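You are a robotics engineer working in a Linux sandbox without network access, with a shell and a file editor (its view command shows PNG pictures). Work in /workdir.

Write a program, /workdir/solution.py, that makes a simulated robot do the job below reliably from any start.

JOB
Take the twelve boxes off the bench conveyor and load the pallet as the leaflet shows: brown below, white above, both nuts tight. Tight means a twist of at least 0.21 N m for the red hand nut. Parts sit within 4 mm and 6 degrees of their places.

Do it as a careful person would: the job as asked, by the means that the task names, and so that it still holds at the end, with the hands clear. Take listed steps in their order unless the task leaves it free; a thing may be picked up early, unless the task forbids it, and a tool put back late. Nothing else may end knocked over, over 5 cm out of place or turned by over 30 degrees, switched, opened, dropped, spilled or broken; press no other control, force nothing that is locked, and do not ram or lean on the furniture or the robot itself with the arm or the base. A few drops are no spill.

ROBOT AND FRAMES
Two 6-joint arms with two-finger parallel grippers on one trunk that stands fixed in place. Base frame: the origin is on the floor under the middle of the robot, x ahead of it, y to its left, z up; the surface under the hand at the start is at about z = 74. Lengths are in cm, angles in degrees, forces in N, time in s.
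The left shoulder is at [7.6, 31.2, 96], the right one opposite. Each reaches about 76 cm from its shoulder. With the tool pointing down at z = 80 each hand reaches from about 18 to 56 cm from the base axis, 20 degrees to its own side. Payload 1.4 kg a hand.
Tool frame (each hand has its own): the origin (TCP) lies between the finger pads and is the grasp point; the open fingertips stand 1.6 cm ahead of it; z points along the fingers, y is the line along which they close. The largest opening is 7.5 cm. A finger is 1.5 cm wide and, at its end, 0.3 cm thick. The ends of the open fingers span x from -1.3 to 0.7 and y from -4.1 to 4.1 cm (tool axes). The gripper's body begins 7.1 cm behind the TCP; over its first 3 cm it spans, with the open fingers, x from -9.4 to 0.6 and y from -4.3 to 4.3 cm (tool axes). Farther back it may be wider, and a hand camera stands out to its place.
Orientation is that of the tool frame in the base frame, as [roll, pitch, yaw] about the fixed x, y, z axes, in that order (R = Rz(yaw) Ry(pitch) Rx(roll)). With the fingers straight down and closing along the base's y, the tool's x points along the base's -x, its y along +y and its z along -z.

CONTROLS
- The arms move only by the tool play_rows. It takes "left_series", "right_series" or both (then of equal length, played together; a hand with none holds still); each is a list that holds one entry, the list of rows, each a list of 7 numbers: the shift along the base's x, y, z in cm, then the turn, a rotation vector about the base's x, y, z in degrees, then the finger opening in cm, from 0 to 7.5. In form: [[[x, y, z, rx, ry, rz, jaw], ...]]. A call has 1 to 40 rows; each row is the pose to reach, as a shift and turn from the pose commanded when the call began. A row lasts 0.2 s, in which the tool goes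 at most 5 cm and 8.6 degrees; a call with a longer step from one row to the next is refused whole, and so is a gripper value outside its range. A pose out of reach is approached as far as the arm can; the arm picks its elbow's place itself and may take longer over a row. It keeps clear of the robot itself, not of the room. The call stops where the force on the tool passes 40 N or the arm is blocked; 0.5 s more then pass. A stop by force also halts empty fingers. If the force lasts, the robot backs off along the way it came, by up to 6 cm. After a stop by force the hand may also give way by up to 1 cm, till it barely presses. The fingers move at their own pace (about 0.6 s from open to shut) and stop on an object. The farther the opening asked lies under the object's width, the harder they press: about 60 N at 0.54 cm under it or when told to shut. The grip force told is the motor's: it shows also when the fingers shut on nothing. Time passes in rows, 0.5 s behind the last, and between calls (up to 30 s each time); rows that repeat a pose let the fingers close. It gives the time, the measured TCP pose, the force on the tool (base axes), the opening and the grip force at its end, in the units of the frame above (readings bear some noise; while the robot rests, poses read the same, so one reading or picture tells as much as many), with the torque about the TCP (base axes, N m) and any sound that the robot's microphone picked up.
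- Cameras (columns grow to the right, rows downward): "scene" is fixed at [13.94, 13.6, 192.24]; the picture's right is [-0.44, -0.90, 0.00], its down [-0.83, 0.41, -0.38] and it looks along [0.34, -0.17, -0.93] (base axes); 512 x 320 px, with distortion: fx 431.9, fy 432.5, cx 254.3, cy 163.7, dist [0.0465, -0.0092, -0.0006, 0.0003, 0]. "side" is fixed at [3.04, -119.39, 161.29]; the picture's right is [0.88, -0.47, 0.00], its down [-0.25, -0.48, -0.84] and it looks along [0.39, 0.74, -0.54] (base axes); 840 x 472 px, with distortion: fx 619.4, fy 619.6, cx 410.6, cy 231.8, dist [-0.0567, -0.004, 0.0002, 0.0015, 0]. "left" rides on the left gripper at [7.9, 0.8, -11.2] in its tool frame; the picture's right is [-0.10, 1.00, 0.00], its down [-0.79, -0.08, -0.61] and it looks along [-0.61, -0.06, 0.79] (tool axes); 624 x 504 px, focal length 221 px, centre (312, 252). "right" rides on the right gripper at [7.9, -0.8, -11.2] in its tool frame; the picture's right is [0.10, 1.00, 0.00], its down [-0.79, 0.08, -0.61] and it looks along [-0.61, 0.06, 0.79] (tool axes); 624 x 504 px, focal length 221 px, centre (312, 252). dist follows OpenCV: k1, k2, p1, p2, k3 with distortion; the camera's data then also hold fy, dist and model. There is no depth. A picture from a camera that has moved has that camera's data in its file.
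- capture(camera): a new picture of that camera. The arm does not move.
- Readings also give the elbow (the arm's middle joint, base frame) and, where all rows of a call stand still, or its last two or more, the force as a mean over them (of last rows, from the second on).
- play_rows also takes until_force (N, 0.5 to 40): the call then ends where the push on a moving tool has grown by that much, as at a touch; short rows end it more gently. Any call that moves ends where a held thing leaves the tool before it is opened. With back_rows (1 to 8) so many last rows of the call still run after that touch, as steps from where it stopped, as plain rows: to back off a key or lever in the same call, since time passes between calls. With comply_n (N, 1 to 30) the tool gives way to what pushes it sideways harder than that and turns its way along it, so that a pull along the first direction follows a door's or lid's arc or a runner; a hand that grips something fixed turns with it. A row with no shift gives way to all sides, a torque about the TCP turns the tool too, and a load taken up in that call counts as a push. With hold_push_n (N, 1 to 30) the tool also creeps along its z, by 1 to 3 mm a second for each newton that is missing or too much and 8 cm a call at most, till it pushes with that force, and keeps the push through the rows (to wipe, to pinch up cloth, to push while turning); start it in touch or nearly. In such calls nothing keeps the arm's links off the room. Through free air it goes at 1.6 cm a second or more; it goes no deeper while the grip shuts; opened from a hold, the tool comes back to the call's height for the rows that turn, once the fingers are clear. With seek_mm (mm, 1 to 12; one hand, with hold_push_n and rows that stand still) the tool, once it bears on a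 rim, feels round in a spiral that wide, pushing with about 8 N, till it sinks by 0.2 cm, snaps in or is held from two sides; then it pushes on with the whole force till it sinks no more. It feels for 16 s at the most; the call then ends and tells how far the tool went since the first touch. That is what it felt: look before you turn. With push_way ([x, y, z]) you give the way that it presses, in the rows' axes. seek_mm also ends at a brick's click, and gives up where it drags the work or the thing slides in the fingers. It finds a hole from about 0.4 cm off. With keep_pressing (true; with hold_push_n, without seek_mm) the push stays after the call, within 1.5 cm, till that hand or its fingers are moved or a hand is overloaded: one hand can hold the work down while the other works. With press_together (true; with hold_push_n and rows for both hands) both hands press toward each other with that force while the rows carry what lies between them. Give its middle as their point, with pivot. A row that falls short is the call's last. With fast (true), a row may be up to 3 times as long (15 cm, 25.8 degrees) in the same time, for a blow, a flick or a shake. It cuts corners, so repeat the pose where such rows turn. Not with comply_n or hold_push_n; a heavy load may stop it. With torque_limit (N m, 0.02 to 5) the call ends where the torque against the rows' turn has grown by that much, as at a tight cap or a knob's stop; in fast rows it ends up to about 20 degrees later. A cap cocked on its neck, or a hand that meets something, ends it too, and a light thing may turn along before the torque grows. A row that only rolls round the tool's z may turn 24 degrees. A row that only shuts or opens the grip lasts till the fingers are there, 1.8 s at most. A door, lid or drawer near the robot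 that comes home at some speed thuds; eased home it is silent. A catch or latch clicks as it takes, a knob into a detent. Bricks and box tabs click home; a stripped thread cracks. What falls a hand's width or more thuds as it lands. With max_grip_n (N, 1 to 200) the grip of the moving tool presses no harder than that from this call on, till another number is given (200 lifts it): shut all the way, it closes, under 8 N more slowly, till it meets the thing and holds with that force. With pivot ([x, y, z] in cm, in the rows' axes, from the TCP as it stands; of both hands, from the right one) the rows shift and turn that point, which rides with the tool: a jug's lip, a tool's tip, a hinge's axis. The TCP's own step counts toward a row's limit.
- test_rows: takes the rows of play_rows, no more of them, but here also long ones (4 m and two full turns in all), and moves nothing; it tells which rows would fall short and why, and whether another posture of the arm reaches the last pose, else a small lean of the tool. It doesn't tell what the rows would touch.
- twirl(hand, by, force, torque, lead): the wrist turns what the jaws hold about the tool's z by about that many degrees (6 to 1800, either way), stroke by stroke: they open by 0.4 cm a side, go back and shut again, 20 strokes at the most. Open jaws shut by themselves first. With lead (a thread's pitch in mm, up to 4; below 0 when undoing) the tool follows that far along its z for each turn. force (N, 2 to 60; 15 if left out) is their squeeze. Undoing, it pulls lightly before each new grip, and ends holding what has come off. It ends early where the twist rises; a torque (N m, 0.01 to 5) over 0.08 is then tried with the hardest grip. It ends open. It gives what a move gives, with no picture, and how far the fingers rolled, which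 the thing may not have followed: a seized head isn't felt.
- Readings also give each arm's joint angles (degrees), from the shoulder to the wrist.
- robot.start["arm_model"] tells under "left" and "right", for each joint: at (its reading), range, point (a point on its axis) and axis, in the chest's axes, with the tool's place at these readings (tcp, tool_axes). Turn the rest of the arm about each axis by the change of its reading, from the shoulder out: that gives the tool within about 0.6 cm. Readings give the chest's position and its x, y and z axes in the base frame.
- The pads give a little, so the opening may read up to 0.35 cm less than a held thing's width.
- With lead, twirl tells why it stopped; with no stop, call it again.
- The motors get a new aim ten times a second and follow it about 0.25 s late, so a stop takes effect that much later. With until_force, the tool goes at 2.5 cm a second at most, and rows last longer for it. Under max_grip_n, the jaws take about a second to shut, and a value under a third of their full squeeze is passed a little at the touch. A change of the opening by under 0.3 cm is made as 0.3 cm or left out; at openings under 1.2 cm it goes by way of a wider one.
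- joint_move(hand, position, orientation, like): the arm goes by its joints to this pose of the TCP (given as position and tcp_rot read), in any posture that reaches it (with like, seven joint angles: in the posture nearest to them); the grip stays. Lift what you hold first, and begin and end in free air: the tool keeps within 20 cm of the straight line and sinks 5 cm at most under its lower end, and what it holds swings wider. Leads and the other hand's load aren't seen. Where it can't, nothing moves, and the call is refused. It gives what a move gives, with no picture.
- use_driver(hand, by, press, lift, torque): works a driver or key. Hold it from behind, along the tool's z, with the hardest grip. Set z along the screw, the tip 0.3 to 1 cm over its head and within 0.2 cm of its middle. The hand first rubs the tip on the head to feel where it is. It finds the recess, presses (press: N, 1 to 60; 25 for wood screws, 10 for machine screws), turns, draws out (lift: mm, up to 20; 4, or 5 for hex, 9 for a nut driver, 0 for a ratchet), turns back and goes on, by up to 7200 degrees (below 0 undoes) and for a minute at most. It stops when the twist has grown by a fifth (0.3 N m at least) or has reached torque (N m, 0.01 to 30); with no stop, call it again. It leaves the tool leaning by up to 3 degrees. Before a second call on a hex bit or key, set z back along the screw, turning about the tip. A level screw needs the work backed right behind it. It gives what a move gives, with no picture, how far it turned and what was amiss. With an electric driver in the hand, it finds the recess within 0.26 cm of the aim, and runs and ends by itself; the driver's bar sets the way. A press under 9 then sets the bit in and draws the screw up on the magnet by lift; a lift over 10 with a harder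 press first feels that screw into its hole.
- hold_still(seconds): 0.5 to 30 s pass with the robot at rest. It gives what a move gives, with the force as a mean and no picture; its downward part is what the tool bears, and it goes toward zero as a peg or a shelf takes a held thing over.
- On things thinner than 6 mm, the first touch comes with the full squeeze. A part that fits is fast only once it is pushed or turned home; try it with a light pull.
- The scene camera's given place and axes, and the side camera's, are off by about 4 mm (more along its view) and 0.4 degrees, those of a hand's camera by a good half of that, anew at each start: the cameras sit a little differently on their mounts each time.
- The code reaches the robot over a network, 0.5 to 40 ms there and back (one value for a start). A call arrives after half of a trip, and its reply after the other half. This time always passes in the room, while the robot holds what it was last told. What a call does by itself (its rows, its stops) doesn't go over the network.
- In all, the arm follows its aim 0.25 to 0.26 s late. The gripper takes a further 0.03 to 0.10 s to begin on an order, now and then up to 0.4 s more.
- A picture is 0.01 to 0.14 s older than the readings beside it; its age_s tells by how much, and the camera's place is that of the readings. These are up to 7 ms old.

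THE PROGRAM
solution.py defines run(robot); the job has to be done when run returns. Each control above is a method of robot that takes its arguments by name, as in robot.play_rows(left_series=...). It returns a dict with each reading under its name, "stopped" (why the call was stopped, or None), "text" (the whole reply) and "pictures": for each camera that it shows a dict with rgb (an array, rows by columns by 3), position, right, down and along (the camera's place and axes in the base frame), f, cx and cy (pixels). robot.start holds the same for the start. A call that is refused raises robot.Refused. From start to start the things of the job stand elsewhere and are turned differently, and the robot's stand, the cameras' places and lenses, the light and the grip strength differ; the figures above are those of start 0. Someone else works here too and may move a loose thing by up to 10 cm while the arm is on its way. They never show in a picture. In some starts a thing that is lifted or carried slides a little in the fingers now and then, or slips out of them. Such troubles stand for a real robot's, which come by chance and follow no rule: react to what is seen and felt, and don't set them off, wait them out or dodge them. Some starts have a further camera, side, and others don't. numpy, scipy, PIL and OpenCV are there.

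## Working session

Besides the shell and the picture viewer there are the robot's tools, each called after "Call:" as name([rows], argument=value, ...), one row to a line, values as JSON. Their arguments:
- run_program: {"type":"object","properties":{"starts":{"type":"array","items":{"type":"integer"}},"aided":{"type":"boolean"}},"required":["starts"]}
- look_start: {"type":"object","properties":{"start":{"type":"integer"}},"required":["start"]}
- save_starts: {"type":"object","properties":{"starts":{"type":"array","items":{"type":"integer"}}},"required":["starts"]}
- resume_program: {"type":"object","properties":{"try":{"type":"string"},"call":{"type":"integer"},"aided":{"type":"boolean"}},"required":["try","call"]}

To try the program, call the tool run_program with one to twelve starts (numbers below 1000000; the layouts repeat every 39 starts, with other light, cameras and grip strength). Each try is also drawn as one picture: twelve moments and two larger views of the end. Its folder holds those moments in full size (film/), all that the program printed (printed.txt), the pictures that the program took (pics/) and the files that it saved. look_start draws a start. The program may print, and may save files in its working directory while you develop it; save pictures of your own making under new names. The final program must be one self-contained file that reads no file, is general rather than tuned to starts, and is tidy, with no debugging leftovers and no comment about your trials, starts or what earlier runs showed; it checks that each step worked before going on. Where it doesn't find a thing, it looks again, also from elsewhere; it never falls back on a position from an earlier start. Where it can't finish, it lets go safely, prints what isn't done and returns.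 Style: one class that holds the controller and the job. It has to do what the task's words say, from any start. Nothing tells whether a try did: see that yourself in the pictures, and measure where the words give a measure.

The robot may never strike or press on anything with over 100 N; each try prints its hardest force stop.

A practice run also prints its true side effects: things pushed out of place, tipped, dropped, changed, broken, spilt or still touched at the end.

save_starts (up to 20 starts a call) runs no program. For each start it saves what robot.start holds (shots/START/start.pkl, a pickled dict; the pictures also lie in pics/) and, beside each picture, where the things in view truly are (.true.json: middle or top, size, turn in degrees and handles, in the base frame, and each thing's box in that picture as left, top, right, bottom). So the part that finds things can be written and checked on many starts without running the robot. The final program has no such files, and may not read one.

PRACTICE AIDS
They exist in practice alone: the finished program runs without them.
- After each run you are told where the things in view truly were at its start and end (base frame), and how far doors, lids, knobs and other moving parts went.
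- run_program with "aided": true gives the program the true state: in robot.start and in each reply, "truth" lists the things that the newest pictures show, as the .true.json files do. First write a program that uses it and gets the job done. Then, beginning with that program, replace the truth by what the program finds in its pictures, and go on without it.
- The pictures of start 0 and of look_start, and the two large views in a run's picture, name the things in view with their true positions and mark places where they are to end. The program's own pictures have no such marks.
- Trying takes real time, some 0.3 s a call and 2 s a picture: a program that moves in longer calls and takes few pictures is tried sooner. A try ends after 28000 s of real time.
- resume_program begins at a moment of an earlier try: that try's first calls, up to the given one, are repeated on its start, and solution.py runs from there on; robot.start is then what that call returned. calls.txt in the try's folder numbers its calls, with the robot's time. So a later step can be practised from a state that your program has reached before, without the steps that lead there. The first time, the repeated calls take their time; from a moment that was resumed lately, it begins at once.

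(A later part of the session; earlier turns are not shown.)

```bash
cd /workdir/src; ls -la; wc -l *.py; cat build.sh; cat devtail.py; cat x2.py
```

```text
total 364
drwxr-xr-x 2 agent agent   4096 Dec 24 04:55 .
drwxr-xr-x 8 agent agent   4096 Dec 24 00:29 ..
-rw-r--r-- 1 agent agent 207297 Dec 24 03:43 _res.py
-rwxr-xr-x 1 agent agent    332 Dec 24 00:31 build.sh
-rw-r--r-- 1 agent agent   1958 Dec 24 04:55 devtail.py
-rw-r--r-- 1 agent agent   8357 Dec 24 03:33 p1_geometry.py
-rw-r--r-- 1 agent agent   8893 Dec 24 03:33 p2_parts.py
-rw-r--r-- 1 agent agent  14524 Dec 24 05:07 p3_vision.py
-rw-r--r-- 1 agent agent  26265 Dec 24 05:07 p4_model.py
-rw-r--r-- 1 agent agent   9498 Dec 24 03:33 p5_move.py
-rw-r--r-- 1 agent agent  10221 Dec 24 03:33 p6_plan.py
-rw-r--r-- 1 agent agent  13352 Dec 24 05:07 p7_hands.py
-rw-r--r-- 1 agent agent   4649 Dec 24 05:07 p8_pallet.py
-rw-r--r-- 1 agent agent   3504 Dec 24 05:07 p8a_nuts.py
-rw-r--r-- 1 agent agent   5388 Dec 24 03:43 p9_job.py
-rw-r--r-- 1 agent agent    562 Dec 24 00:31 x1.py
-rw-r--r-- 1 agent agent     51 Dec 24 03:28 x2.py
-rw-r--r-- 1 agent agent     55 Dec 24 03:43 x3.py
-rw-r--r-- 1 agent agent    712 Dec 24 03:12 x4.py
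    10 _res.py
    31 devtail.py
   182 p1_geometry.py
   154 p2_parts.py
   245 p3_vision.py
   441 p4_model.py
   164 p5_move.py
   158 p6_plan.py
   254 p7_hands.py
    73 p8_pallet.py
    59 p8a_nuts.py
   102 p9_job.py
    10 x1.py
     2 x2.py
     2 x3.py
    11 x4.py
  1898 total
#!/bin/sh
# build.sh [experiment.py]: dev build; build.sh final: clean build
cd /workdir/src
if [ "$1" = final ]; then cat p[0-9]*.py | grep -v '# DEV$' > ../solution.py; else cat p[0-9]*.py devtail.py ${1:-x_all.py} > ../solution.py; fi
python -c "import ast;ast.parse(open('/workdir/solution.py').read())" && wc -l ../solution.py


import pickle as _pk, time as _time, copy as _copy, traceback as _tb
np.set_printoptions(precision=2, suppress=True, linewidth=200)
LOG, TXT, NOW = [], [], dict(t=0, n=0, reply=None)
def say(*a): TXT.append(f"{NOW['t']:.0f} #{NOW['n']} " + ' '.join(str(np.round(x, 2)) if isinstance(x, (float, np.ndarray)) else str(x) for x in a))
_print = print
def print(*a): say('PRINT', *a); _print(f"{NOW['t']:.0f}s", *a)
class Spy:
    def __init__(s, robot): s.r, s.start, s.Refused = robot, robot.start, robot.Refused; NOW['reply'] = robot.start; NOW['t'] = robot.start.get('time', 0)
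    def __getattr__(s, name):
        def call(**kw):
            r = getattr(s.r, name)(**kw); NOW['n'] += 1
            if name == 'capture':
                st = {k: _copy.deepcopy(v) for k, v in vars(s.owner).items() if k != 'robot'}
                p = dict(r['pictures'][kw['camera']]); p['rgb'] = cv2.imencode('.png', p['rgb'][:340])[1]
                LOG.append(dict(kind='pic', cam=kw['camera'], pic=p, state=st, truth=r.get('truth'), t=NOW['t'], n=NOW['n']))
            else:
                NOW['t'], NOW['reply'] = r['time'], r
                LOG.append(dict(kind='move', name=name, kw=kw, reply={k: v for k, v in r.items() if k != 'pictures'}, t=NOW['t'], n=NOW['n']))
                extra = [l for l in r['text'].split('\n') if not l.startswith(('time', 'left_', 'right_', 'chest')) and 'joints allow' not in l and 'stops so far' not in l]
                if extra: say('ROBOT', extra)
            return r
        return call
def dev_run(robot, job):
    spy = Spy(robot); L = spy.owner = PalletLoader(spy); t0 = _time.time()
    try: job(L)
    except Exception as e: print(repr(e), [(f.name, f.lineno) for f in _tb.extract_tb(e.__traceback__)][2:])
    _print('wall', round(_time.time() - t0), 'cpu', round(_time.process_time()))
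    open('log.txt', 'w').write('\n'.join(TXT) + '\n'); _pk.dump(LOG, open('log.pkl', 'wb'))
def run(robot): dev_run(robot, job)
def job(L):
    L.work(L.steps()); L.snap('scene')
```

```bash
cd /workdir/src; cat p1_geometry.py p2_parts.py
```

```text
"""Load the coupon pallet: brown boxes, layer plate, white boxes, corner posts, lid and hand nuts.

The program keeps a 3-D model of the bench. Every picture is compared with a drawing of that model,
and a Kalman filter corrects the poses of the parts together with the errors of arms and cameras.
Grips and paths are planned in the model; each step is checked by sight and by where the hand rests.

Lengths are in cm, angles in degrees. A pose is a 4 x 4 matrix; most helpers take stacks of them.
"""
from collections import Counter
from contextlib import suppress
from itertools import product
from types import SimpleNamespace as Record

import cv2
import numpy as np
from numpy.linalg import norm, solve
from scipy.sparse.csgraph import dijkstra
from scipy.spatial.transform import Rotation

# ------------------------------------------------------------------------------------------ poses


def vector(x, y, z):
    return np.stack(np.broadcast_arrays(x, y, z), -1).astype(float)


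def pose(R=np.eye(3), p=(0, 0, 0)):
    T = np.zeros(np.broadcast_shapes(np.shape(R)[:-2], np.shape(p)[:-1]) + (4, 4))
    T[..., :3, :3], T[..., :3, 3], T[..., 3, 3] = R, p, 1
    return T


def shift(x=0, y=0, z=0):
    return pose(p=vector(x, y, z))


def spin(x=0, y=0, z=0):
    v = vector(x, y, z)
    return pose(Rotation.from_rotvec(v.reshape(-1, 3), degrees=True).as_matrix().reshape(*v.shape, 3))


def inverse(T):
    R = np.swapaxes(T[..., :3, :3], -1, -2)
    return pose(R, -(R @ T[..., :3, 3:])[..., 0])


def carry(T, points):
    """Points given in the frame T, in the frame that T is given in."""
    return points @ np.swapaxes(T[..., :3, :3], -1, -2) + T[..., None, :3, 3]


def difference(A, B):
    """Shift and rotation vector that lead from pose A to pose B, in the outer axes."""
    R = B[..., :3, :3] @ np.swapaxes(A[..., :3, :3], -1, -2)
    turn = Rotation.from_matrix(R.reshape(-1, 3, 3)).as_rotvec(degrees=True).reshape(R.shape[:-1])
    return np.concatenate([B[..., :3, 3] - A[..., :3, 3], turn], -1)


def moved(T, step):
    """The pose T after a shift and turn such as difference gives."""
    turn = spin(step[..., 3], step[..., 4], step[..., 5])
    return pose((turn @ T)[..., :3, :3], T[..., :3, 3] + step[..., :3])


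def nearest(poses, T):
    """Of several poses, the one that is turned most like T."""
    return poses[norm(difference(poses, T)[:, 3:], axis=1).argmin()]


def twist_basis(T):
    """Matrix from a small motion of the frame T, in its own axes, to that motion about the origin."""
    R = T[:3, :3]
    return np.block([[R, np.radians(np.cross(T[:3, 3], R.T).T)], [0 * R, R]])


def heading(v):
    return np.degrees(np.arctan2(v[..., 1], v[..., 0]))


def levelled(T):
    """The pose T, turned so that its most upright axis is plumb."""
    k = np.abs(T[2, :3]).argmax()
    axis = np.cross(T[:3, k] * np.sign(T[2, k]), (0, 0, 1))
    return moved(T, np.r_[0, 0, 0, np.degrees(axis) / np.sinc(np.arcsin(norm(axis)) / np.pi)])


# ------------------------------------------------------------------------------------------- arms

SIDE = {"left": 1, "right": -1}
OTHER = {"left": "right", "right": "left"}
SHOULDER = {hand: np.array([6, 30 * side, 96.0]) for hand, side in SIDE.items()}
SHOULDER_OUT, UPPER_ARM, FOREARM, WRIST_LINK, FOREARM_BEND = 2.0, 26.4, 25.224, 7.4, np.radians(13.761)
WRIST_TO_TCP = np.array([4.4, 0, 16.63])
# Joints: swing, shoulder, elbow, wrist pitch, wrist yaw, roll.
JOINT_MIN = np.array([-120, -60, 26, -86, -84, -115.0])
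JOINT_MAX = np.array([120, 115, 165, 86, 84, 115.0])
REST = {hand: np.array([92 * side, -15, 100, 75, 0, 0]) for hand, side in SIDE.items()}
FRICTION_LAG = np.array([0.18, 0.38, 0.08, 0.22, 0.2, 0.23])
FULL_OPENING, EMPTY = 7.5, 0.7    # fingers that shut farther than EMPTY hold nothing
CAMERA_PLACE, CAMERA_SLANT = np.array([7.9, 0, -11.2]), 17    # slant: from the fingers to mid-picture
DOWN = pose(np.diag([-1.0, 1, -1]))


def arm_links(hand, joints):
    """The tool's pose, and the middles of the wrist motors and of stretches of the two long links."""
    swing, shoulder, elbow, pitch, yaw, roll = np.moveaxis(np.radians(joints), -1, 0)[..., None]
    out = np.concatenate([np.cos(swing), np.sin(swing), 0 * swing], -1)
    across = np.cross((0, 0, 1), out)
    upper, fore, link = (np.sin(a) * out + np.cos(a) * (0, 0, 1) for a in
                         (shoulder, shoulder + elbow - FOREARM_BEND, shoulder + elbow + pitch))
    at_elbow = SHOULDER[hand] + SHOULDER_OUT * out + UPPER_ARM * upper
    at_wrist = at_elbow + FOREARM * fore + WRIST_LINK * link
    z, top = np.cos(yaw) * link + np.sin(yaw) * across, np.cross(link, across)
    x = np.sin(roll) * np.cross(top, z) - np.cos(roll) * top
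    R = np.stack([x, np.cross(z, x), z], -1)
    middles = [at_wrist + 5.4 * top] + [at_elbow + k * FOREARM * fore for k in (1, 0.8, 0.6, 0.4, 0.2)]
    middles += [at_elbow - k * UPPER_ARM * upper for k in (0, 0.25, 0.5)]
    return pose(R, at_wrist + R @ WRIST_TO_TCP), np.stack(middles, -2)


def forward(hand, joints):
    return arm_links(hand, joints)[0]


def backward(hand, T):
    """Joint angles for the tool pose T; NaN where it is out of reach."""
    wrist = T[..., :3, 3] - T[..., :3, :3] @ WRIST_TO_TCP - SHOULDER[hand]
    swing = np.arctan2(wrist[..., 1], wrist[..., 0])
    cos, sin = np.cos(swing)[..., None], np.sin(swing)[..., None]
    out, up = cos * T[..., 0, :3] + sin * T[..., 1, :3], T[..., 2, :3]
    across = cos * T[..., 1, :3] - sin * T[..., 0, :3]
    rise = np.arctan2(up[..., 2], out[..., 2])
    top = np.cos(rise)[..., None] * up - np.sin(rise)[..., None] * out
    reach = norm(wrist[..., :2], axis=-1) - SHOULDER_OUT - WRIST_LINK * np.cos(rise)
    height = wrist[..., 2] - WRIST_LINK * np.sin(rise)
    straight = (reach ** 2 + height ** 2 - UPPER_ARM ** 2 - FOREARM ** 2) / (2 * UPPER_ARM * FOREARM)
    bend = np.arccos(np.where(np.abs(straight) < 1, straight, np.nan))
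    shoulder = np.arctan2(reach, height) - np.arctan2(FOREARM * np.sin(bend), UPPER_ARM + FOREARM * straight)
    elbow = bend + FOREARM_BEND
    yaw, roll = np.arcsin(across[..., 2].clip(-1, 1)), np.arctan2(top[..., 1], -top[..., 0])
    return np.degrees(np.stack([swing, shoulder, elbow, np.pi / 2 - shoulder - elbow - rise, yaw, roll], -1))


def jacobian(hand, joints):
    """Shift and turn of the tool, in base axes, per degree of each joint."""
    return difference(forward(hand, joints), forward(hand, joints + 0.01 * np.eye(6))).T / 0.01


def gravity_load(hand, joints):
    """How hard the gripper's weight bears on each joint, as a lever in units of 30 cm."""
    nudged = np.asarray(joints)[..., None, :] + np.vstack([np.zeros(6), np.eye(6)])
    height = forward(hand, nudged)[..., 2, :] @ (-4.4, 0, -13, 1)
    return np.degrees(height[..., 1:] - height[..., :1]) / 30


def strain(joints):
    """Cost of a posture: it grows toward the ends of the joints' ranges and is infinite beyond."""
    room = np.minimum((joints - JOINT_MIN) / (1, 1, 2, 1, 1, 1), JOINT_MAX - joints)
    return np.where(room > 0, 4 / (1 + room.clip(0) / 5) ** 2, np.inf).sum(-1)


# Sections of a finger in the tool frame: z, back edge x, thickness. Its front edge is at x = 0.78.
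FINGER = ((1.62, -0.5, 0.26), (0.8, -1.1, 0.4), (0, -1.7, 0.5), (-1, -2.7, 0.62), (-2, -3.7, 0.85),
          (-3, -4.9, 1.15), (-4.2, -7, 1.7), (-5.7, -9.4, 2.3))
FINGERTIPS_DOWN = DOWN @ shift(z=-FINGER[0][0])
# Spheres (x, y, z, radius) that fill the gripper's body, its motor, and the camera on its stick.
GRIPPER_BODY = np.array(
    [(x, y, -7.4, 1.3) for x in np.linspace(-8, -0.6, 5) for y in (-3.1, -1, 1, 3.1)]
    + [(-4.4, 0, z, 3) for z in (-10, -12.5, -15, -17.3)] + [(-8.2, 0, -9.5, 1.7), (8.5, 0, -12, 1.5)]
    + [(x, 0, -12, 0.45) for x in range(-1, 7)])


def gripper_spheres(hand, opening):
    """Spheres in the tool frame that fill the gripper; those far from the tips get a safety margin."""
    fingers = [(x, side * (opening + t) / 2, min(z, 1.5), t / 2) for z, back, t in FINGER for side in (-1, 1)
               for x in np.linspace(back + t / 2, 0.78 - t / 2, int(1.9 + (0.78 - back - t) / max(t, 0.8)))]
    spheres = np.vstack([fingers, GRIPPER_BODY])
    spheres[:, 1] += 0.1 * SIDE[hand] * spheres[:, 0] * (spheres[:, 2] == -12)
    spheres[:, 3] += np.interp(-spheres[:, 2], (0, 4, 7, 12), (0, 0.2, 0.6, 1.4))
    return spheres


# ------------------------------------------------------------------------------------------ parts
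# A part's frame lies in the middle of its foot, with x along its length and z up.

BENCH_TOP = 74.0
BOX, POST, NUT = (10, 3.6, 5.4), (1.6, 1.6, 11.3), (3.08, 3.08, 1.65)
SIZE = {"brown": BOX, "white": BOX, "post": POST, "nut": NUT,
        "pallet": (28.4, 16.4, 2.05), "plate": (23.5, 16.05, 0.32), "lid": (28.45, 16.45, 0.33)}
HANDLE = {"plate": (1.1, 5.5, 3.4), "lid": (7.05, 1.3, 2.7)}
DECK, POCKET_DEPTH, SOCKET_DEPTH, ROD_TOP, BELT = 2.05, 0.57, 1.6, 15.55, 5.0
PLATE_LEVEL, LID_LEVEL, NUT_LEVEL = 7.55, 13.53, 13.9
THREAD_RUN = 0.72    # a nut that is dropped on a rod rests this far above the lid
POCKETS = [(u, v) for v in (5.61, 0, -5.61) for u in (-6.17, 6.17)]
SOCKETS = [(u, v) for v in (6.61, -6.61) for u in (-12.94, 12.94)]
RODS = [(0, 5.61), (0, -5.61)]
RACK_SLOTS = [(0, v) for v in (7.8, 2.6, -2.6, -7.8)]
# What belongs to the bench, as seen from the post rack that is bolted to it.
FURNITURE = {"bench": (23.6, -6), "conveyor": (14.68, 27.6), "leaflet": (34.6, -16.1)}
BENCH_SIZE, BELT_SIZE = (63, 115), (40, 24.3)

PAINTS = {
    "void": (105, 105, 102), "bench": (148, 119, 88), "pallet": (58, 58, 59), "plate": (78, 148, 105),
    "lid": (71, 107, 175), "post": (235, 195, 55), "nut": (175, 48, 53), "brass": (190, 150, 80),
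    "bore": (38, 26, 8), "brown": (164, 133, 99), "brown tape": (140, 98, 56), "white": (202, 200, 200),
    "white tape": (180, 183, 190), "steel": (110, 97, 92), "thread": (290, 285, 280), "belt": (112, 110, 112),
    "alloy": (135, 133, 135), "motor": (55, 58, 80), "card": (170, 168, 160), "hole": (100, 82, 70),
    "label": (190, 190, 190)}
SHADE = 0.5    # brightness of an upright face, as against a level one
GLARE = {"nut": 100}    # how much white a highlight may add to a glossy paint
# Paints that mirror, or often lie in shadow.
ANY_COLOUR = ["void", "brown tape", "white tape", "steel", "thread", "brass", "bore", "hole", "belt", "bench", "card"]


def rectangle(x, y, a, b, z):
    return vector(x + a / 2 * np.array([-1, 1, 1, -1]), y + b / 2 * np.array([-1, -1, 1, 1]), z)


def circle(x, y, radius, z, corners=12):
    angles = np.arange(corners) * 2 * np.pi / corners
    radius *= 2 / (1 + np.cos(np.pi / corners))
    return vector(x + radius * np.cos(angles), y + radius * np.sin(angles), z)


def loft(lower, upper, paint):
    """Faces (corners, paint) of the solid between two outlines: top, bottom, then the sides."""
    sides = [np.array([lower[i - 1], lower[i], upper[i], upper[i - 1]]) for i in range(len(lower))]
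    return [(corners, paint) for corners in [upper, lower[::-1]] + sides]


def block(x, y, a, b, low, high, paint):
    return loft(rectangle(x, y, a, b, low), rectangle(x, y, a, b, high), paint)


def cylinder(x, y, radius, low, high, paint, corners=8):
    return loft(circle(x, y, radius, low, corners), circle(x, y, radius, high, corners), paint)


def fence(x, y, a, b, low, high, wall, chamfer, paint):
    """Faces of a wall round an a x b opening, chamfered on the inside."""
    outlines = [rectangle(x, y, a + 2 * out, b + 2 * out, z) for out, z in
                ((wall, low), (wall, high), (chamfer, high), (0, high - chamfer), (0, low))]
    return [face for lower, upper in zip(outlines, outlines[1:]) for face in loft(lower, upper, paint)[2:]]


def mesh(faces):
    """Faces packed for drawing. Those of one paint in one plane, or round one cylinder, form a surface."""
    normals = np.array([np.cross(corners, np.roll(corners, -1, 0)).sum(0) for corners, _ in faces])
    normals /= norm(normals, axis=1, keepdims=True)
    offsets = np.array([corners[0] @ n for (corners, _), n in zip(faces, normals)])
    surfaces = {}
    planes = np.c_[normals, offsets].round(2)
    planes[[paint in ("steel", "thread", "nut") for _, paint in faces] & (planes[:, 2] == 0)] = 0
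    surface = [surfaces.setdefault((paint, *plane), len(surfaces)) for (_, paint), plane in zip(faces, planes)]
    return Record(points=np.vstack([corners for corners, _ in faces]), normals=normals, offsets=offsets,
                  first=np.cumsum([0] + [len(corners) for corners, _ in faces]), surface=surface,
                  paints=[s[0] for s in surfaces], facing=np.array([s[1:4] for s in surfaces]))


def body(kind):
    """The main solid of a part, by which it is searched for."""
    if kind == "rack":
        return [face for slot in RACK_SLOTS for face in block(*slot, *POST[:2], 0.5, 0.5 + POST[2], "post")]
    if kind == "nut":
        return cylinder(0, 0, NUT[0] / 2, 0, NUT[2], kind, 16)
    return block(0, 0, *SIZE[kind][:2], 1.5 if kind == "pallet" else 0, SIZE[kind][2], kind)


def build_meshes(pockets):
    faces = {kind: body(kind) for kind in SIZE}
    for kind in ("brown", "white"):
        tape = block(0, 0, BOX[0] + 0.02, 1.4, BOX[2] - 2.05, BOX[2] + 0.01, kind + " tape")
        faces[kind] += [tape[0], tape[2], tape[4]]
    label = block(1.75, 0, 5.2, BOX[1] + 0.02, 0.93, 4.46, "label")[3][0]
    faces["brown"] += [(carry(spin(z=turn), label), "label") for turn in (0, 180)]
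    for kind in ("pallet", "plate"):
        for pocket in pockets:
            faces[kind] += fence(*pocket, 10.33, 3.92, SIZE[kind][2], SIZE[kind][2] + POCKET_DEPTH, 0.38, 0.21, kind)
    for kind, (a, b, top) in HANDLE.items():
        faces[kind] += block(0, 0, a, b, SIZE[kind][2], top, kind)
        faces[kind] += [(circle(*rod, 0.55, SIZE[kind][2] + 0.01), "hole") for rod in RODS]
    for u in (-12.8, 0, 12.8):
        faces["pallet"] += block(u, 0, 2.8, 16.3, 0, 1.5, "pallet")
    for socket in SOCKETS:
        faces["pallet"] += fence(*socket, 1.72, 1.72, DECK, DECK + SOCKET_DEPTH, 0.28, 0.11, "pallet")
    for rod in RODS:
        faces["pallet"] += cylinder(*rod, 0.38, DECK, ROD_TOP - 2.05, "steel")
        faces["pallet"] += cylinder(*rod, 0.38, ROD_TOP - 2.05, ROD_TOP, "thread")
    faces["nut"] += [(circle(0, 0, 0.66, NUT[2] + 0.01), "brass"), (circle(0, 0, 0.45, NUT[2] + 0.02), "bore")]
    faces["rack"] = block(0, 0, 3.2, 21.6, 0, 0.4, "pallet")
    for slot in RACK_SLOTS:
        faces["rack"] += fence(*slot, 1.7, 1.7, 0.4, 2.12, 0.45, 0.11, "pallet")
    faces["conveyor"] = block(0, 0, 42.4, BELT_SIZE[1], 1, BELT, "belt")
    for solid, paint in zip(SOLIDS["conveyor"][1:], ("alloy", "alloy", "alloy", "steel", "alloy", "motor")):
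        faces["conveyor"] += block(*solid, paint)
    faces["bench"] = [(rectangle(0, 0, *BENCH_SIZE, 0), "bench")]
    faces["leaflet"] = [(np.array([(0, 21, 0), (0, -21, 0), (14.8, -21, 26.3), (14.8, 21, 26.3)]), "card")]
    return {kind: mesh(kind_faces) for kind, kind_faces in faces.items()}


# Blocks (x, y, length, width, bottom, top) that the arms keep clear of.
SOLIDS = {kind: [(0, 0, a, b, 0, c)] for kind, (a, b, c) in SIZE.items()}
SOLIDS["pallet"] += [(0, 0, 23.4, 15.9, 0, DECK + POCKET_DEPTH)] + [(*rod, 0.7, 0.7, 0, ROD_TOP) for rod in RODS]
SOLIDS["pallet"] += [(*socket, 2.28, 2.28, 0, DECK + SOCKET_DEPTH) for socket in SOCKETS]
SOLIDS["plate"] = [(0, 0, *SIZE["plate"][:2], 0, 0.9), (0, 0, *HANDLE["plate"][:2], 0, HANDLE["plate"][2])]
SOLIDS["lid"] += [(0, 0, *HANDLE["lid"][:2], 0, HANDLE["lid"][2])]
SOLIDS["rack"] = [(0, 0, 3.2, 21.6, 0, 0.4), (0, 0, 2.6, 18.2, 0, 2.12)]
SOLIDS["conveyor"] = [(0, 0, 43.4, 27.2, 0, BELT), (0, 12.88, 43.4, 1.44, 0.5, 5.2), (0, -12.88, 43.4, 1.44, 0.5, 5.2),
                      (-20, 0, 0.3, 27.2, BELT, 7.4), (0, 0, 40, 0.3, BELT, 6.44),
                      (25.2, 10.6, 6.6, 6.4, 0, 7), (25, 0, 5, 15, 1, 6)]
SOLIDS["bench"] = [(0, 0, BENCH_SIZE[0], 3 * BENCH_SIZE[1], -20, 0)]
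SOLIDS["leaflet"] = [(10 + 1.12 * k, 0, 20, 42, 0, 2 * k + 2) for k in range(13)]
SOLIDS["trunk"] = [(0, 0, 32.6, 90, 60, 85.3), (0, 0, 23.5, 70, 60, 98), (0, 0, 24, 24, 0, 170)]
MESHES, FAR_MESHES = build_meshes(POCKETS), build_meshes([])    # from afar the pockets do not show


def clearance(points, radii, solids):
    """Smallest gap between spheres (along the last axis but one) and blocks; at most about 6 cm."""
    flat = np.ascontiguousarray(points.reshape(-1, 3).T, np.float32)
    middle, extent = (flat.max(1) + flat.min(1)) / 2, np.ptp(flat, axis=1) / 2
    gap = np.full(flat.shape[1], 10, np.float32)
    for R, p, half in solids:
        if (np.abs(R @ middle + p[:, 0]) - np.abs(R) @ extent - half[:, 0]).max() < 6:
            out = np.abs(R @ flat + p) - half
            gap = np.minimum(gap, np.sqrt((out.clip(0) ** 2).sum(0)) + np.minimum(out.max(0), 0))
    return (gap.reshape(points.shape[:-1]) - radii).min(-1)


def hull_points(kind, spacing=1.3):
    """A grid of points on the outside of a part's main block."""
    a, b, c = SIZE[kind]
    axes = [np.linspace(-0.5, 0.5, int(length / spacing + 1.7)) for length in (a, b, c)]
    grid = vector(*np.meshgrid(*axes)).reshape(-1, 3)
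    return (grid[np.abs(grid).max(1) == 0.5] + (0, 0, 0.5)) * (a, b, c)
```

```bash
cd /workdir/src; cat p3_vision.py
```

```text
# ----------------------------------------------------------------------------------------- vision

# Brightness and two colour differences: edges are compared in these.
OPPONENT = np.array([[0.58, 0.58, 0.58], [1.4, -1.4, 0], [0.8, 0.8, -1.6]], np.float32).T


def likeness(rgb, colour, glare=0):
    """From 0 to 1: how well pixels pass for a colour, lit or shaded, pale or strong."""
    rgb = rgb - (rgb.min(-1) - np.min(colour, -1)).clip(0, glare)[..., None]
    light, due = (np.sum(c, axis=-1, keepdims=True) + 60 for c in (rgb, colour))
    tint = (np.asarray(colour) + 20) / due - 1 / 3
    off, strength = (rgb + 20) / light - 1 / 3 - tint, norm(tint, axis=-1)
    along = (off * tint).sum(-1) / (strength + 1e-6)
    hue = ((off ** 2).sum(-1) - along ** 2) / (0.04 + 0.08 * strength) ** 2
    shading = np.log(light / due)[..., 0] / np.maximum(0.6, 0.3 + 3 * strength)
    return np.exp(-hue - (along / (0.04 + 0.36 * strength)) ** 4 - shading ** 4)


def neutralized(rgb):
    """The picture without its colour cast."""
    pixels, gain = rgb[::3, ::3].reshape(-1, 3).astype(float), np.ones(3)
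    for width in (0.3, 0.2, 0.12):
        grey = pixels[(np.ptp(pixels * gain, axis=1) < width * pixels.max(1)) & (np.abs(pixels.max(1) - 150) < 90)]
        if len(grey) > 200:
            gain = np.median(grey.mean(1, keepdims=True) / grey, axis=0)
    return (rgb * gain).astype(np.float32)


def project(view, points):
    seen = carry(inverse(view.eye), points)
    return seen[..., :2] / seen[..., 2:].clip(0.5) * view.focal + view.centre


def sample(image, pixels):
    return cv2.remap(image, pixels.astype(np.float32), None, cv2.INTER_LINEAR, borderMode=cv2.BORDER_REPLICATE)


def in_front(corners):
    """The part of a polygon that lies more than 1 cm ahead of the camera."""
    kept = []
    for a, b in zip(corners, np.roll(corners, -1, 0)):
        if a[2] >= 1:
            kept.append(a)
        if (a[2] >= 1) != (b[2] >= 1):
            kept.append(a + (b - a) * (1 - a[2]) / (b[2] - a[2]))
    return np.array(kept)


def render(view, items):
    """Draw (mesh, pose, light) items at twice the picture's resolution, as surface numbers and inverse depths."""
    rows, columns = 2 * np.array(view.rgb.shape[:2])
    focal, centre = (2 * view.focal).astype(np.float32), (2 * view.centre + 0.5).astype(np.float32)
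    ids, near = np.zeros((rows, columns), np.int16), np.zeros((rows, columns), np.float32)
    paints, owner, upward, edges = ["void"], [-1], [1.0], [np.zeros((0, 7))]
    for number, (shape, T, light) in enumerate(items):
        T_seen, base = inverse(view.eye) @ T, len(paints)
        points, normals = carry(T_seen, shape.points), shape.normals @ T_seen[:3, :3].T
        offsets = shape.offsets + normals @ T_seen[:3, 3]
        paints += shape.paints
        owner += [number] * len(shape.paints)
        upward += list(light * shape.facing @ T[2, :3])
        ahead = np.maximum.reduceat(points[:, 2], shape.first[:-1]) > 1
        for face in np.flatnonzero((offsets < -1e-3) & ahead):
            corners = points[shape.first[face]:shape.first[face + 1]]
            if corners[:, 2].min() < 1:
                corners = in_front(corners)
            uv = corners[:, :2] / corners[:, 2:] * focal + centre
            left, top = np.maximum(np.ceil(uv.min(0)), 0).astype(int)
            right, bottom = np.minimum(np.ceil(uv.max(0)), (columns, rows)).astype(int)
            if left >= right or top >= bottom:
                continue
            following = np.arange(1, len(uv) + 1) % len(uv)
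            run, drop = (uv[following] - uv).T
            x, y = np.arange(left, right, dtype=np.float32), np.arange(top, bottom, dtype=np.float32)[:, None]
            crossing = (uv[:, 0] + (y - uv[:, 1]) * run / np.where(drop == 0, 1, drop)).astype(np.float32)
            a, b, c = (normals[face] / offsets[face]).astype(np.float32)
            nearness = (x - centre[0]) * a / focal[0] + ((y - centre[1]) * b / focal[1] + c)
            window = np.s_[top:bottom, left:right]
            shown = (x >= crossing[:, drop > 0].max(1)[:, None]) & (x < crossing[:, drop < 0].min(1)[:, None])
            shown &= nearness > near[window]
            np.copyto(near[window], nearness, where=shown)
            ids[window][shown] = base + shape.surface[face]
            edges.append(np.column_stack([corners, corners[following], [base + shape.surface[face]] * len(uv)]))
    shaded = np.array([PAINTS[p] for p in paints]) * (SHADE + (1 - SHADE) * np.clip(upward, 0, 1))[:, None]
    return Record(ids=ids, near=near, paints=paints, colours=shaded, owner=np.array(owner), edges=np.vstack(edges))


def edge_points(view, drawing, spacing=4):
    """Points along the visible edges of a drawing: pixel, outward normal, place in space and owner."""
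    def at(layer, pixels):
        index = np.rint(2 * pixels + 0.5).astype(int).clip(0, np.array(layer.shape[::-1]) - 1)
        return layer[index[:, 1], index[:, 0]]

    edges = drawing.edges
    start, end = (edges[:, k:k + 2] / edges[:, k + 2:k + 3] * view.focal + view.centre for k in (0, 3))
    length = norm(end - start, axis=1)
    count = np.where(length > 1, np.clip(length // spacing, 1, 600), 0).astype(int)
    i = np.repeat(np.arange(len(edges)), count)
    t = (np.arange(len(i)) - np.repeat(np.cumsum(count) - count, count) + 0.5) / count[i]
    uv = start[i] + (end - start)[i] * t[:, None]
    nearness = (1 - t) / edges[i, 2] + t / edges[i, 5]
    normal = (end - start)[i, ::-1] * (-1, 1) / length[i, None]
    inner, outer = edges[i, 6].astype(int), at(drawing.ids, uv + 0.5 * normal)
    k = np.flatnonzero((at(drawing.ids, uv - 0.5 * normal) == inner) & (outer != inner)
                       & (at(drawing.near, uv + 0.5 * normal) < 1.02 * nearness) & at(view.clear, uv / 2 - 0.25))
    cells = np.c_[uv[k] // (0.75 * spacing), np.minimum(inner, outer)[k], np.maximum(inner, outer)[k]]
    k = k[np.unique(cells, axis=0, return_index=True)[1]]
    seen = np.c_[(uv[k] - view.centre) / view.focal, np.ones(len(k))] / nearness[k, None]
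    # Shifts count in pixels, or in coarser steps so near the camera that the model's own faults would show.
    coarse = (view.focal[0] * 0.065 * nearness[k, None]).clip(1)
    # Steps that each point moves along its normal, per unit of a motion about the origin.
    pull = normal[k] * view.focal / seen[:, 2:] / coarse
    pull = np.c_[pull, -(pull * seen[:, :2]).sum(1) / seen[:, 2]] @ view.eye[:3, :3].T
    places = carry(view.eye, seen)
    return Record(uv=uv[k], normal=normal[k], coarse=coarse, span=np.minimum(length[i[k]], spacing),
                  places=places, slope=np.c_[pull, np.radians(np.cross(places, pull))],
                  owner=drawing.owner[inner[k]], beyond=drawing.owner[outer[k]])


def paint(view, drawing, patch):
    """The drawing as a picture. Each patch of a surface takes the colour seen there, if that is like its own."""
    def mean_colours(labels, presumed):
        labels = labels[::2, ::2][pure]
        area = np.bincount(labels, minlength=len(presumed))
        total = np.stack([np.bincount(labels, channel, len(presumed)) for channel in pixels.T], 1)
        return (total + 4 * presumed) / (area[:, None] + 4), area

    kernel = np.ones((3, 3), np.uint8)
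    pure = (cv2.erode(drawing.ids, kernel) == cv2.dilate(drawing.ids, kernel))[::2, ::2] & view.clear
    pixels = view.rgb[pure]
    seen, area = mean_colours(drawing.ids, drawing.colours)
    plain = ~np.isin(drawing.paints, ANY_COLOUR)
    drawing.area = area * plain
    drawing.likeness = likeness(seen, drawing.colours, [GLARE.get(p, 0) for p in drawing.paints])
    trust = np.where(plain, (2 * drawing.likeness).clip(0, 1), 1)[:, None]
    rows, columns = (np.arange(n, dtype=np.int32) // (2 * patch) for n in drawing.ids.shape)
    labels = (rows[:, None] * (columns[-1] + 1) + columns) * len(seen) + drawing.ids
    used = np.bincount(labels.ravel()) > 0
    labels, surface = np.take(np.cumsum(used) - 1, labels), np.flatnonzero(used) % len(seen)
    colours = trust[surface] * mean_colours(labels, seen[surface])[0] + ((1 - trust) * drawing.colours)[surface]
    picture = np.take(colours.astype(np.float32), labels, 0)
    return cv2.GaussianBlur(cv2.resize(picture, None, fx=0.5, fy=0.5, interpolation=cv2.INTER_AREA), (0, 0), 0.6)


def match_edges(view, drawn, edges, reach):
    """For each edge point, the four best shifts along its normal to a like edge in the picture."""
    def steps(image, half):
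        line = edges.uv[:, None] + np.arange(-half - 0.5, half + 1)[:, None] * (edges.normal * edges.coarse)[:, None]
        along = (edges.normal[:, ::-1] * (1, -1) * edges.span[:, None] / 3)[:, None]
        return np.diff(sum(sample(image, line + k * along) for k in (-1, 0, 1)) / 3, axis=1) @ OPPONENT

    taper = np.array([0.35, 0.85, 1, 0.85, 0.35], np.float32)
    wanted = steps(drawn, 2)
    found = np.lib.stride_tricks.sliding_window_view(steps(view.rgb, reach + 3), 5, axis=1)
    contrast = np.sqrt(np.einsum("nkc,k->n", wanted ** 2, taper))[:, None] + 1e-3
    response = np.einsum("ndck,nkc->nd", found, wanted * taper[:, None]) / contrast
    quality = response / np.sqrt(np.einsum("ndck,k->nd", found ** 2, taper) + 9 + (0.3 * contrast) ** 2)
    before, peak, after = response[:, :-2], response[:, 1:-1], response[:, 2:]
    quality = quality[:, 1:-1] * np.minimum(1, (3 * contrast + 5) / peak.clip(1)) ** 0.5
    quality *= (peak > before) & (peak >= after) & (contrast > 3)
    fraction = ((before - after) / (2 * np.minimum(before - 2 * peak + after, -1e-6))).clip(-0.5, 0.5)
    best = np.argsort(-quality, axis=1)[:, :4]
    edges.contrast = contrast[:, 0]
    edges.shifts = np.take_along_axis(np.arange(-reach, reach + 1) + fraction, best, 1)
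    edges.merit = ((np.take_along_axis(quality, best, 1) - 0.45) / 0.45).clip(0, 1) ** 2


def fit_motion(slope, shifts, merit, mean, covariance, reach, random):
    """The motion of one part that best explains its edge matches, given a prior.

    Returns the evidence as an information matrix and vector, and how well each edge point agrees.
    """
    def votes(motions, blur):
        return merit * np.exp(-0.5 * ((shifts - (motions @ slope.T)[..., None]) / blur).astype(np.float32) ** 2)

    root, motion = np.linalg.cholesky(covariance), mean
    if norm(slope @ root) > 0.8 * len(slope) ** 0.5 and reach > 3:
        # Random search, in steps that move the edges by a few pixels at most.
        _, gain, axes = np.linalg.svd(slope @ root / len(slope) ** 0.5, full_matrices=False)
        trials = np.array([np.zeros(6), -solve(root, mean)])
        for stride, blur in ((reach / 2.5, 2), (reach / 6, 1.4), (reach / 12, 1)):
            strides = random.normal(size=(160, 6)) * np.minimum(stride / reach * 3, stride / (gain + 1e-9))
            trials = np.vstack([trials, trials[np.arange(160) % len(trials)] + strides @ axes])
            support = votes(mean + trials @ root.T, blur).max(2).sum(1)
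            trials = trials[np.argsort((trials ** 2).sum(1) / 2 - support)[:8]]
        motion = mean + root @ trials[0]
    for blur in (1.5, 1.5, 1, 1, 0.7, 0.7):
        vote = votes(motion, blur)
        agreement = vote.sum(1) / (vote.sum(1) + 0.25)
        weighted = slope.T * agreement / 0.8 ** 2
        matrix, evidence = weighted @ slope, weighted @ ((vote * shifts).sum(1) / (vote.sum(1) + 1e-9))
        motion = mean + covariance @ solve(np.eye(6) + matrix @ covariance, evidence - matrix @ mean)
    return matrix, evidence, agreement


def weakest_agreement(agreement, normals):
    """Mean agreement of a part's edges across the direction in which they agree least."""
    agreeing, all_edges = normals.T * agreement @ normals + 0.5 * np.eye(2), normals.T @ normals + np.eye(2)
    return np.linalg.eigvals(solve(all_edges, agreeing)).real.min()


def gradients(image, blur=1.0):
    """Colour gradients along x and y, scaled so that all clear edges count alike."""
    smooth = cv2.GaussianBlur(image, (0, 0), blur) @ OPPONENT
    slopes = np.dstack([cv2.Sobel(smooth, -1, 1, 0, scale=1 / 8), cv2.Sobel(smooth, -1, 0, 1, scale=1 / 8)])
    return slopes / np.sqrt((slopes ** 2).sum(2, keepdims=True) + 36)


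def align_pictures(view, drawn, edges, chosen, T, root, random):
    """The motion of a frame T, in its own axes, that best lays chosen edges of a drawing over the picture's.

    root is a square root of the motion's covariance.
    """
    k, trials = random.permutation(np.flatnonzero(chosen))[:500], np.zeros((1, 6))
    for blur, stride, count in ((3.5, 1.3, 6000), (3, 0.3, 2000), (2, 0.2, 1500), (1.5, 0.1, 1500)):
        trials = trials[np.arange(count) % len(trials)] + stride * random.normal(size=(count, 6))
        pixels = project(view, carry(T @ moved(np.eye(4), trials @ root.T) @ inverse(T), edges.places[k]))
        seen, wanted = gradients(view.rgb, blur) * view.clear[..., None], gradients(drawn, blur)
        score = sum((sample(seen[..., c:c + 3], pixels) * sample(wanted[..., c:c + 3], edges.uv[None, k])).sum((1, 2))
                    for c in (0, 3))
        trials = trials[np.argsort((trials ** 2).sum(1) / 2 - score)[:int(40 * stride)]]
    return root @ trials[0]


def resemblance(view, faces, poses, colour_maps, slopes_x, slopes_y):
    """From 0 to 1 for each pose: how well a solid there fits the picture, by colour and by edges.

    colour_maps tells how like the solid each pixel is, in light and in shade.
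    """
    shape, eye = mesh(faces), carry(inverse(poses), view.eye[None, :3, 3])[:, 0]
    colour = area = edge = outline = 1e-6
    for (corners, _), normal, offset in zip(faces, shape.normals, shape.offsets):
        pixels, facing = project(view, carry(poses, corners)).astype(np.float32), eye @ normal > offset
        middle, run = pixels.mean(1, keepdims=True), np.roll(pixels, -1, 1) - pixels
        size = facing * np.abs((pixels[..., 0] * run[..., 1] - pixels[..., 1] * run[..., 0]).sum(1))
        lit, shaded = sum(sample(colour_maps, middle + k * (pixels - middle)).mean(1) for k in (0.55, 0.8)).T / 2
        colour = colour + size * np.where(poses[:, 2, :3] @ normal > 0.5, lit, shaded)
        for t in (0.15, 0.5, 0.85):
            across = (sample(slopes_x, pixels + t * run) * run[..., 1:]
                      - sample(slopes_y, pixels + t * run) * run[..., :1])
            edge = edge + facing * norm(across, axis=2).sum(1) / 3
        area, outline = area + size, outline + facing * norm(run, axis=2).sum(1)
    return colour / (area + 1) * edge / (outline + 1)
```

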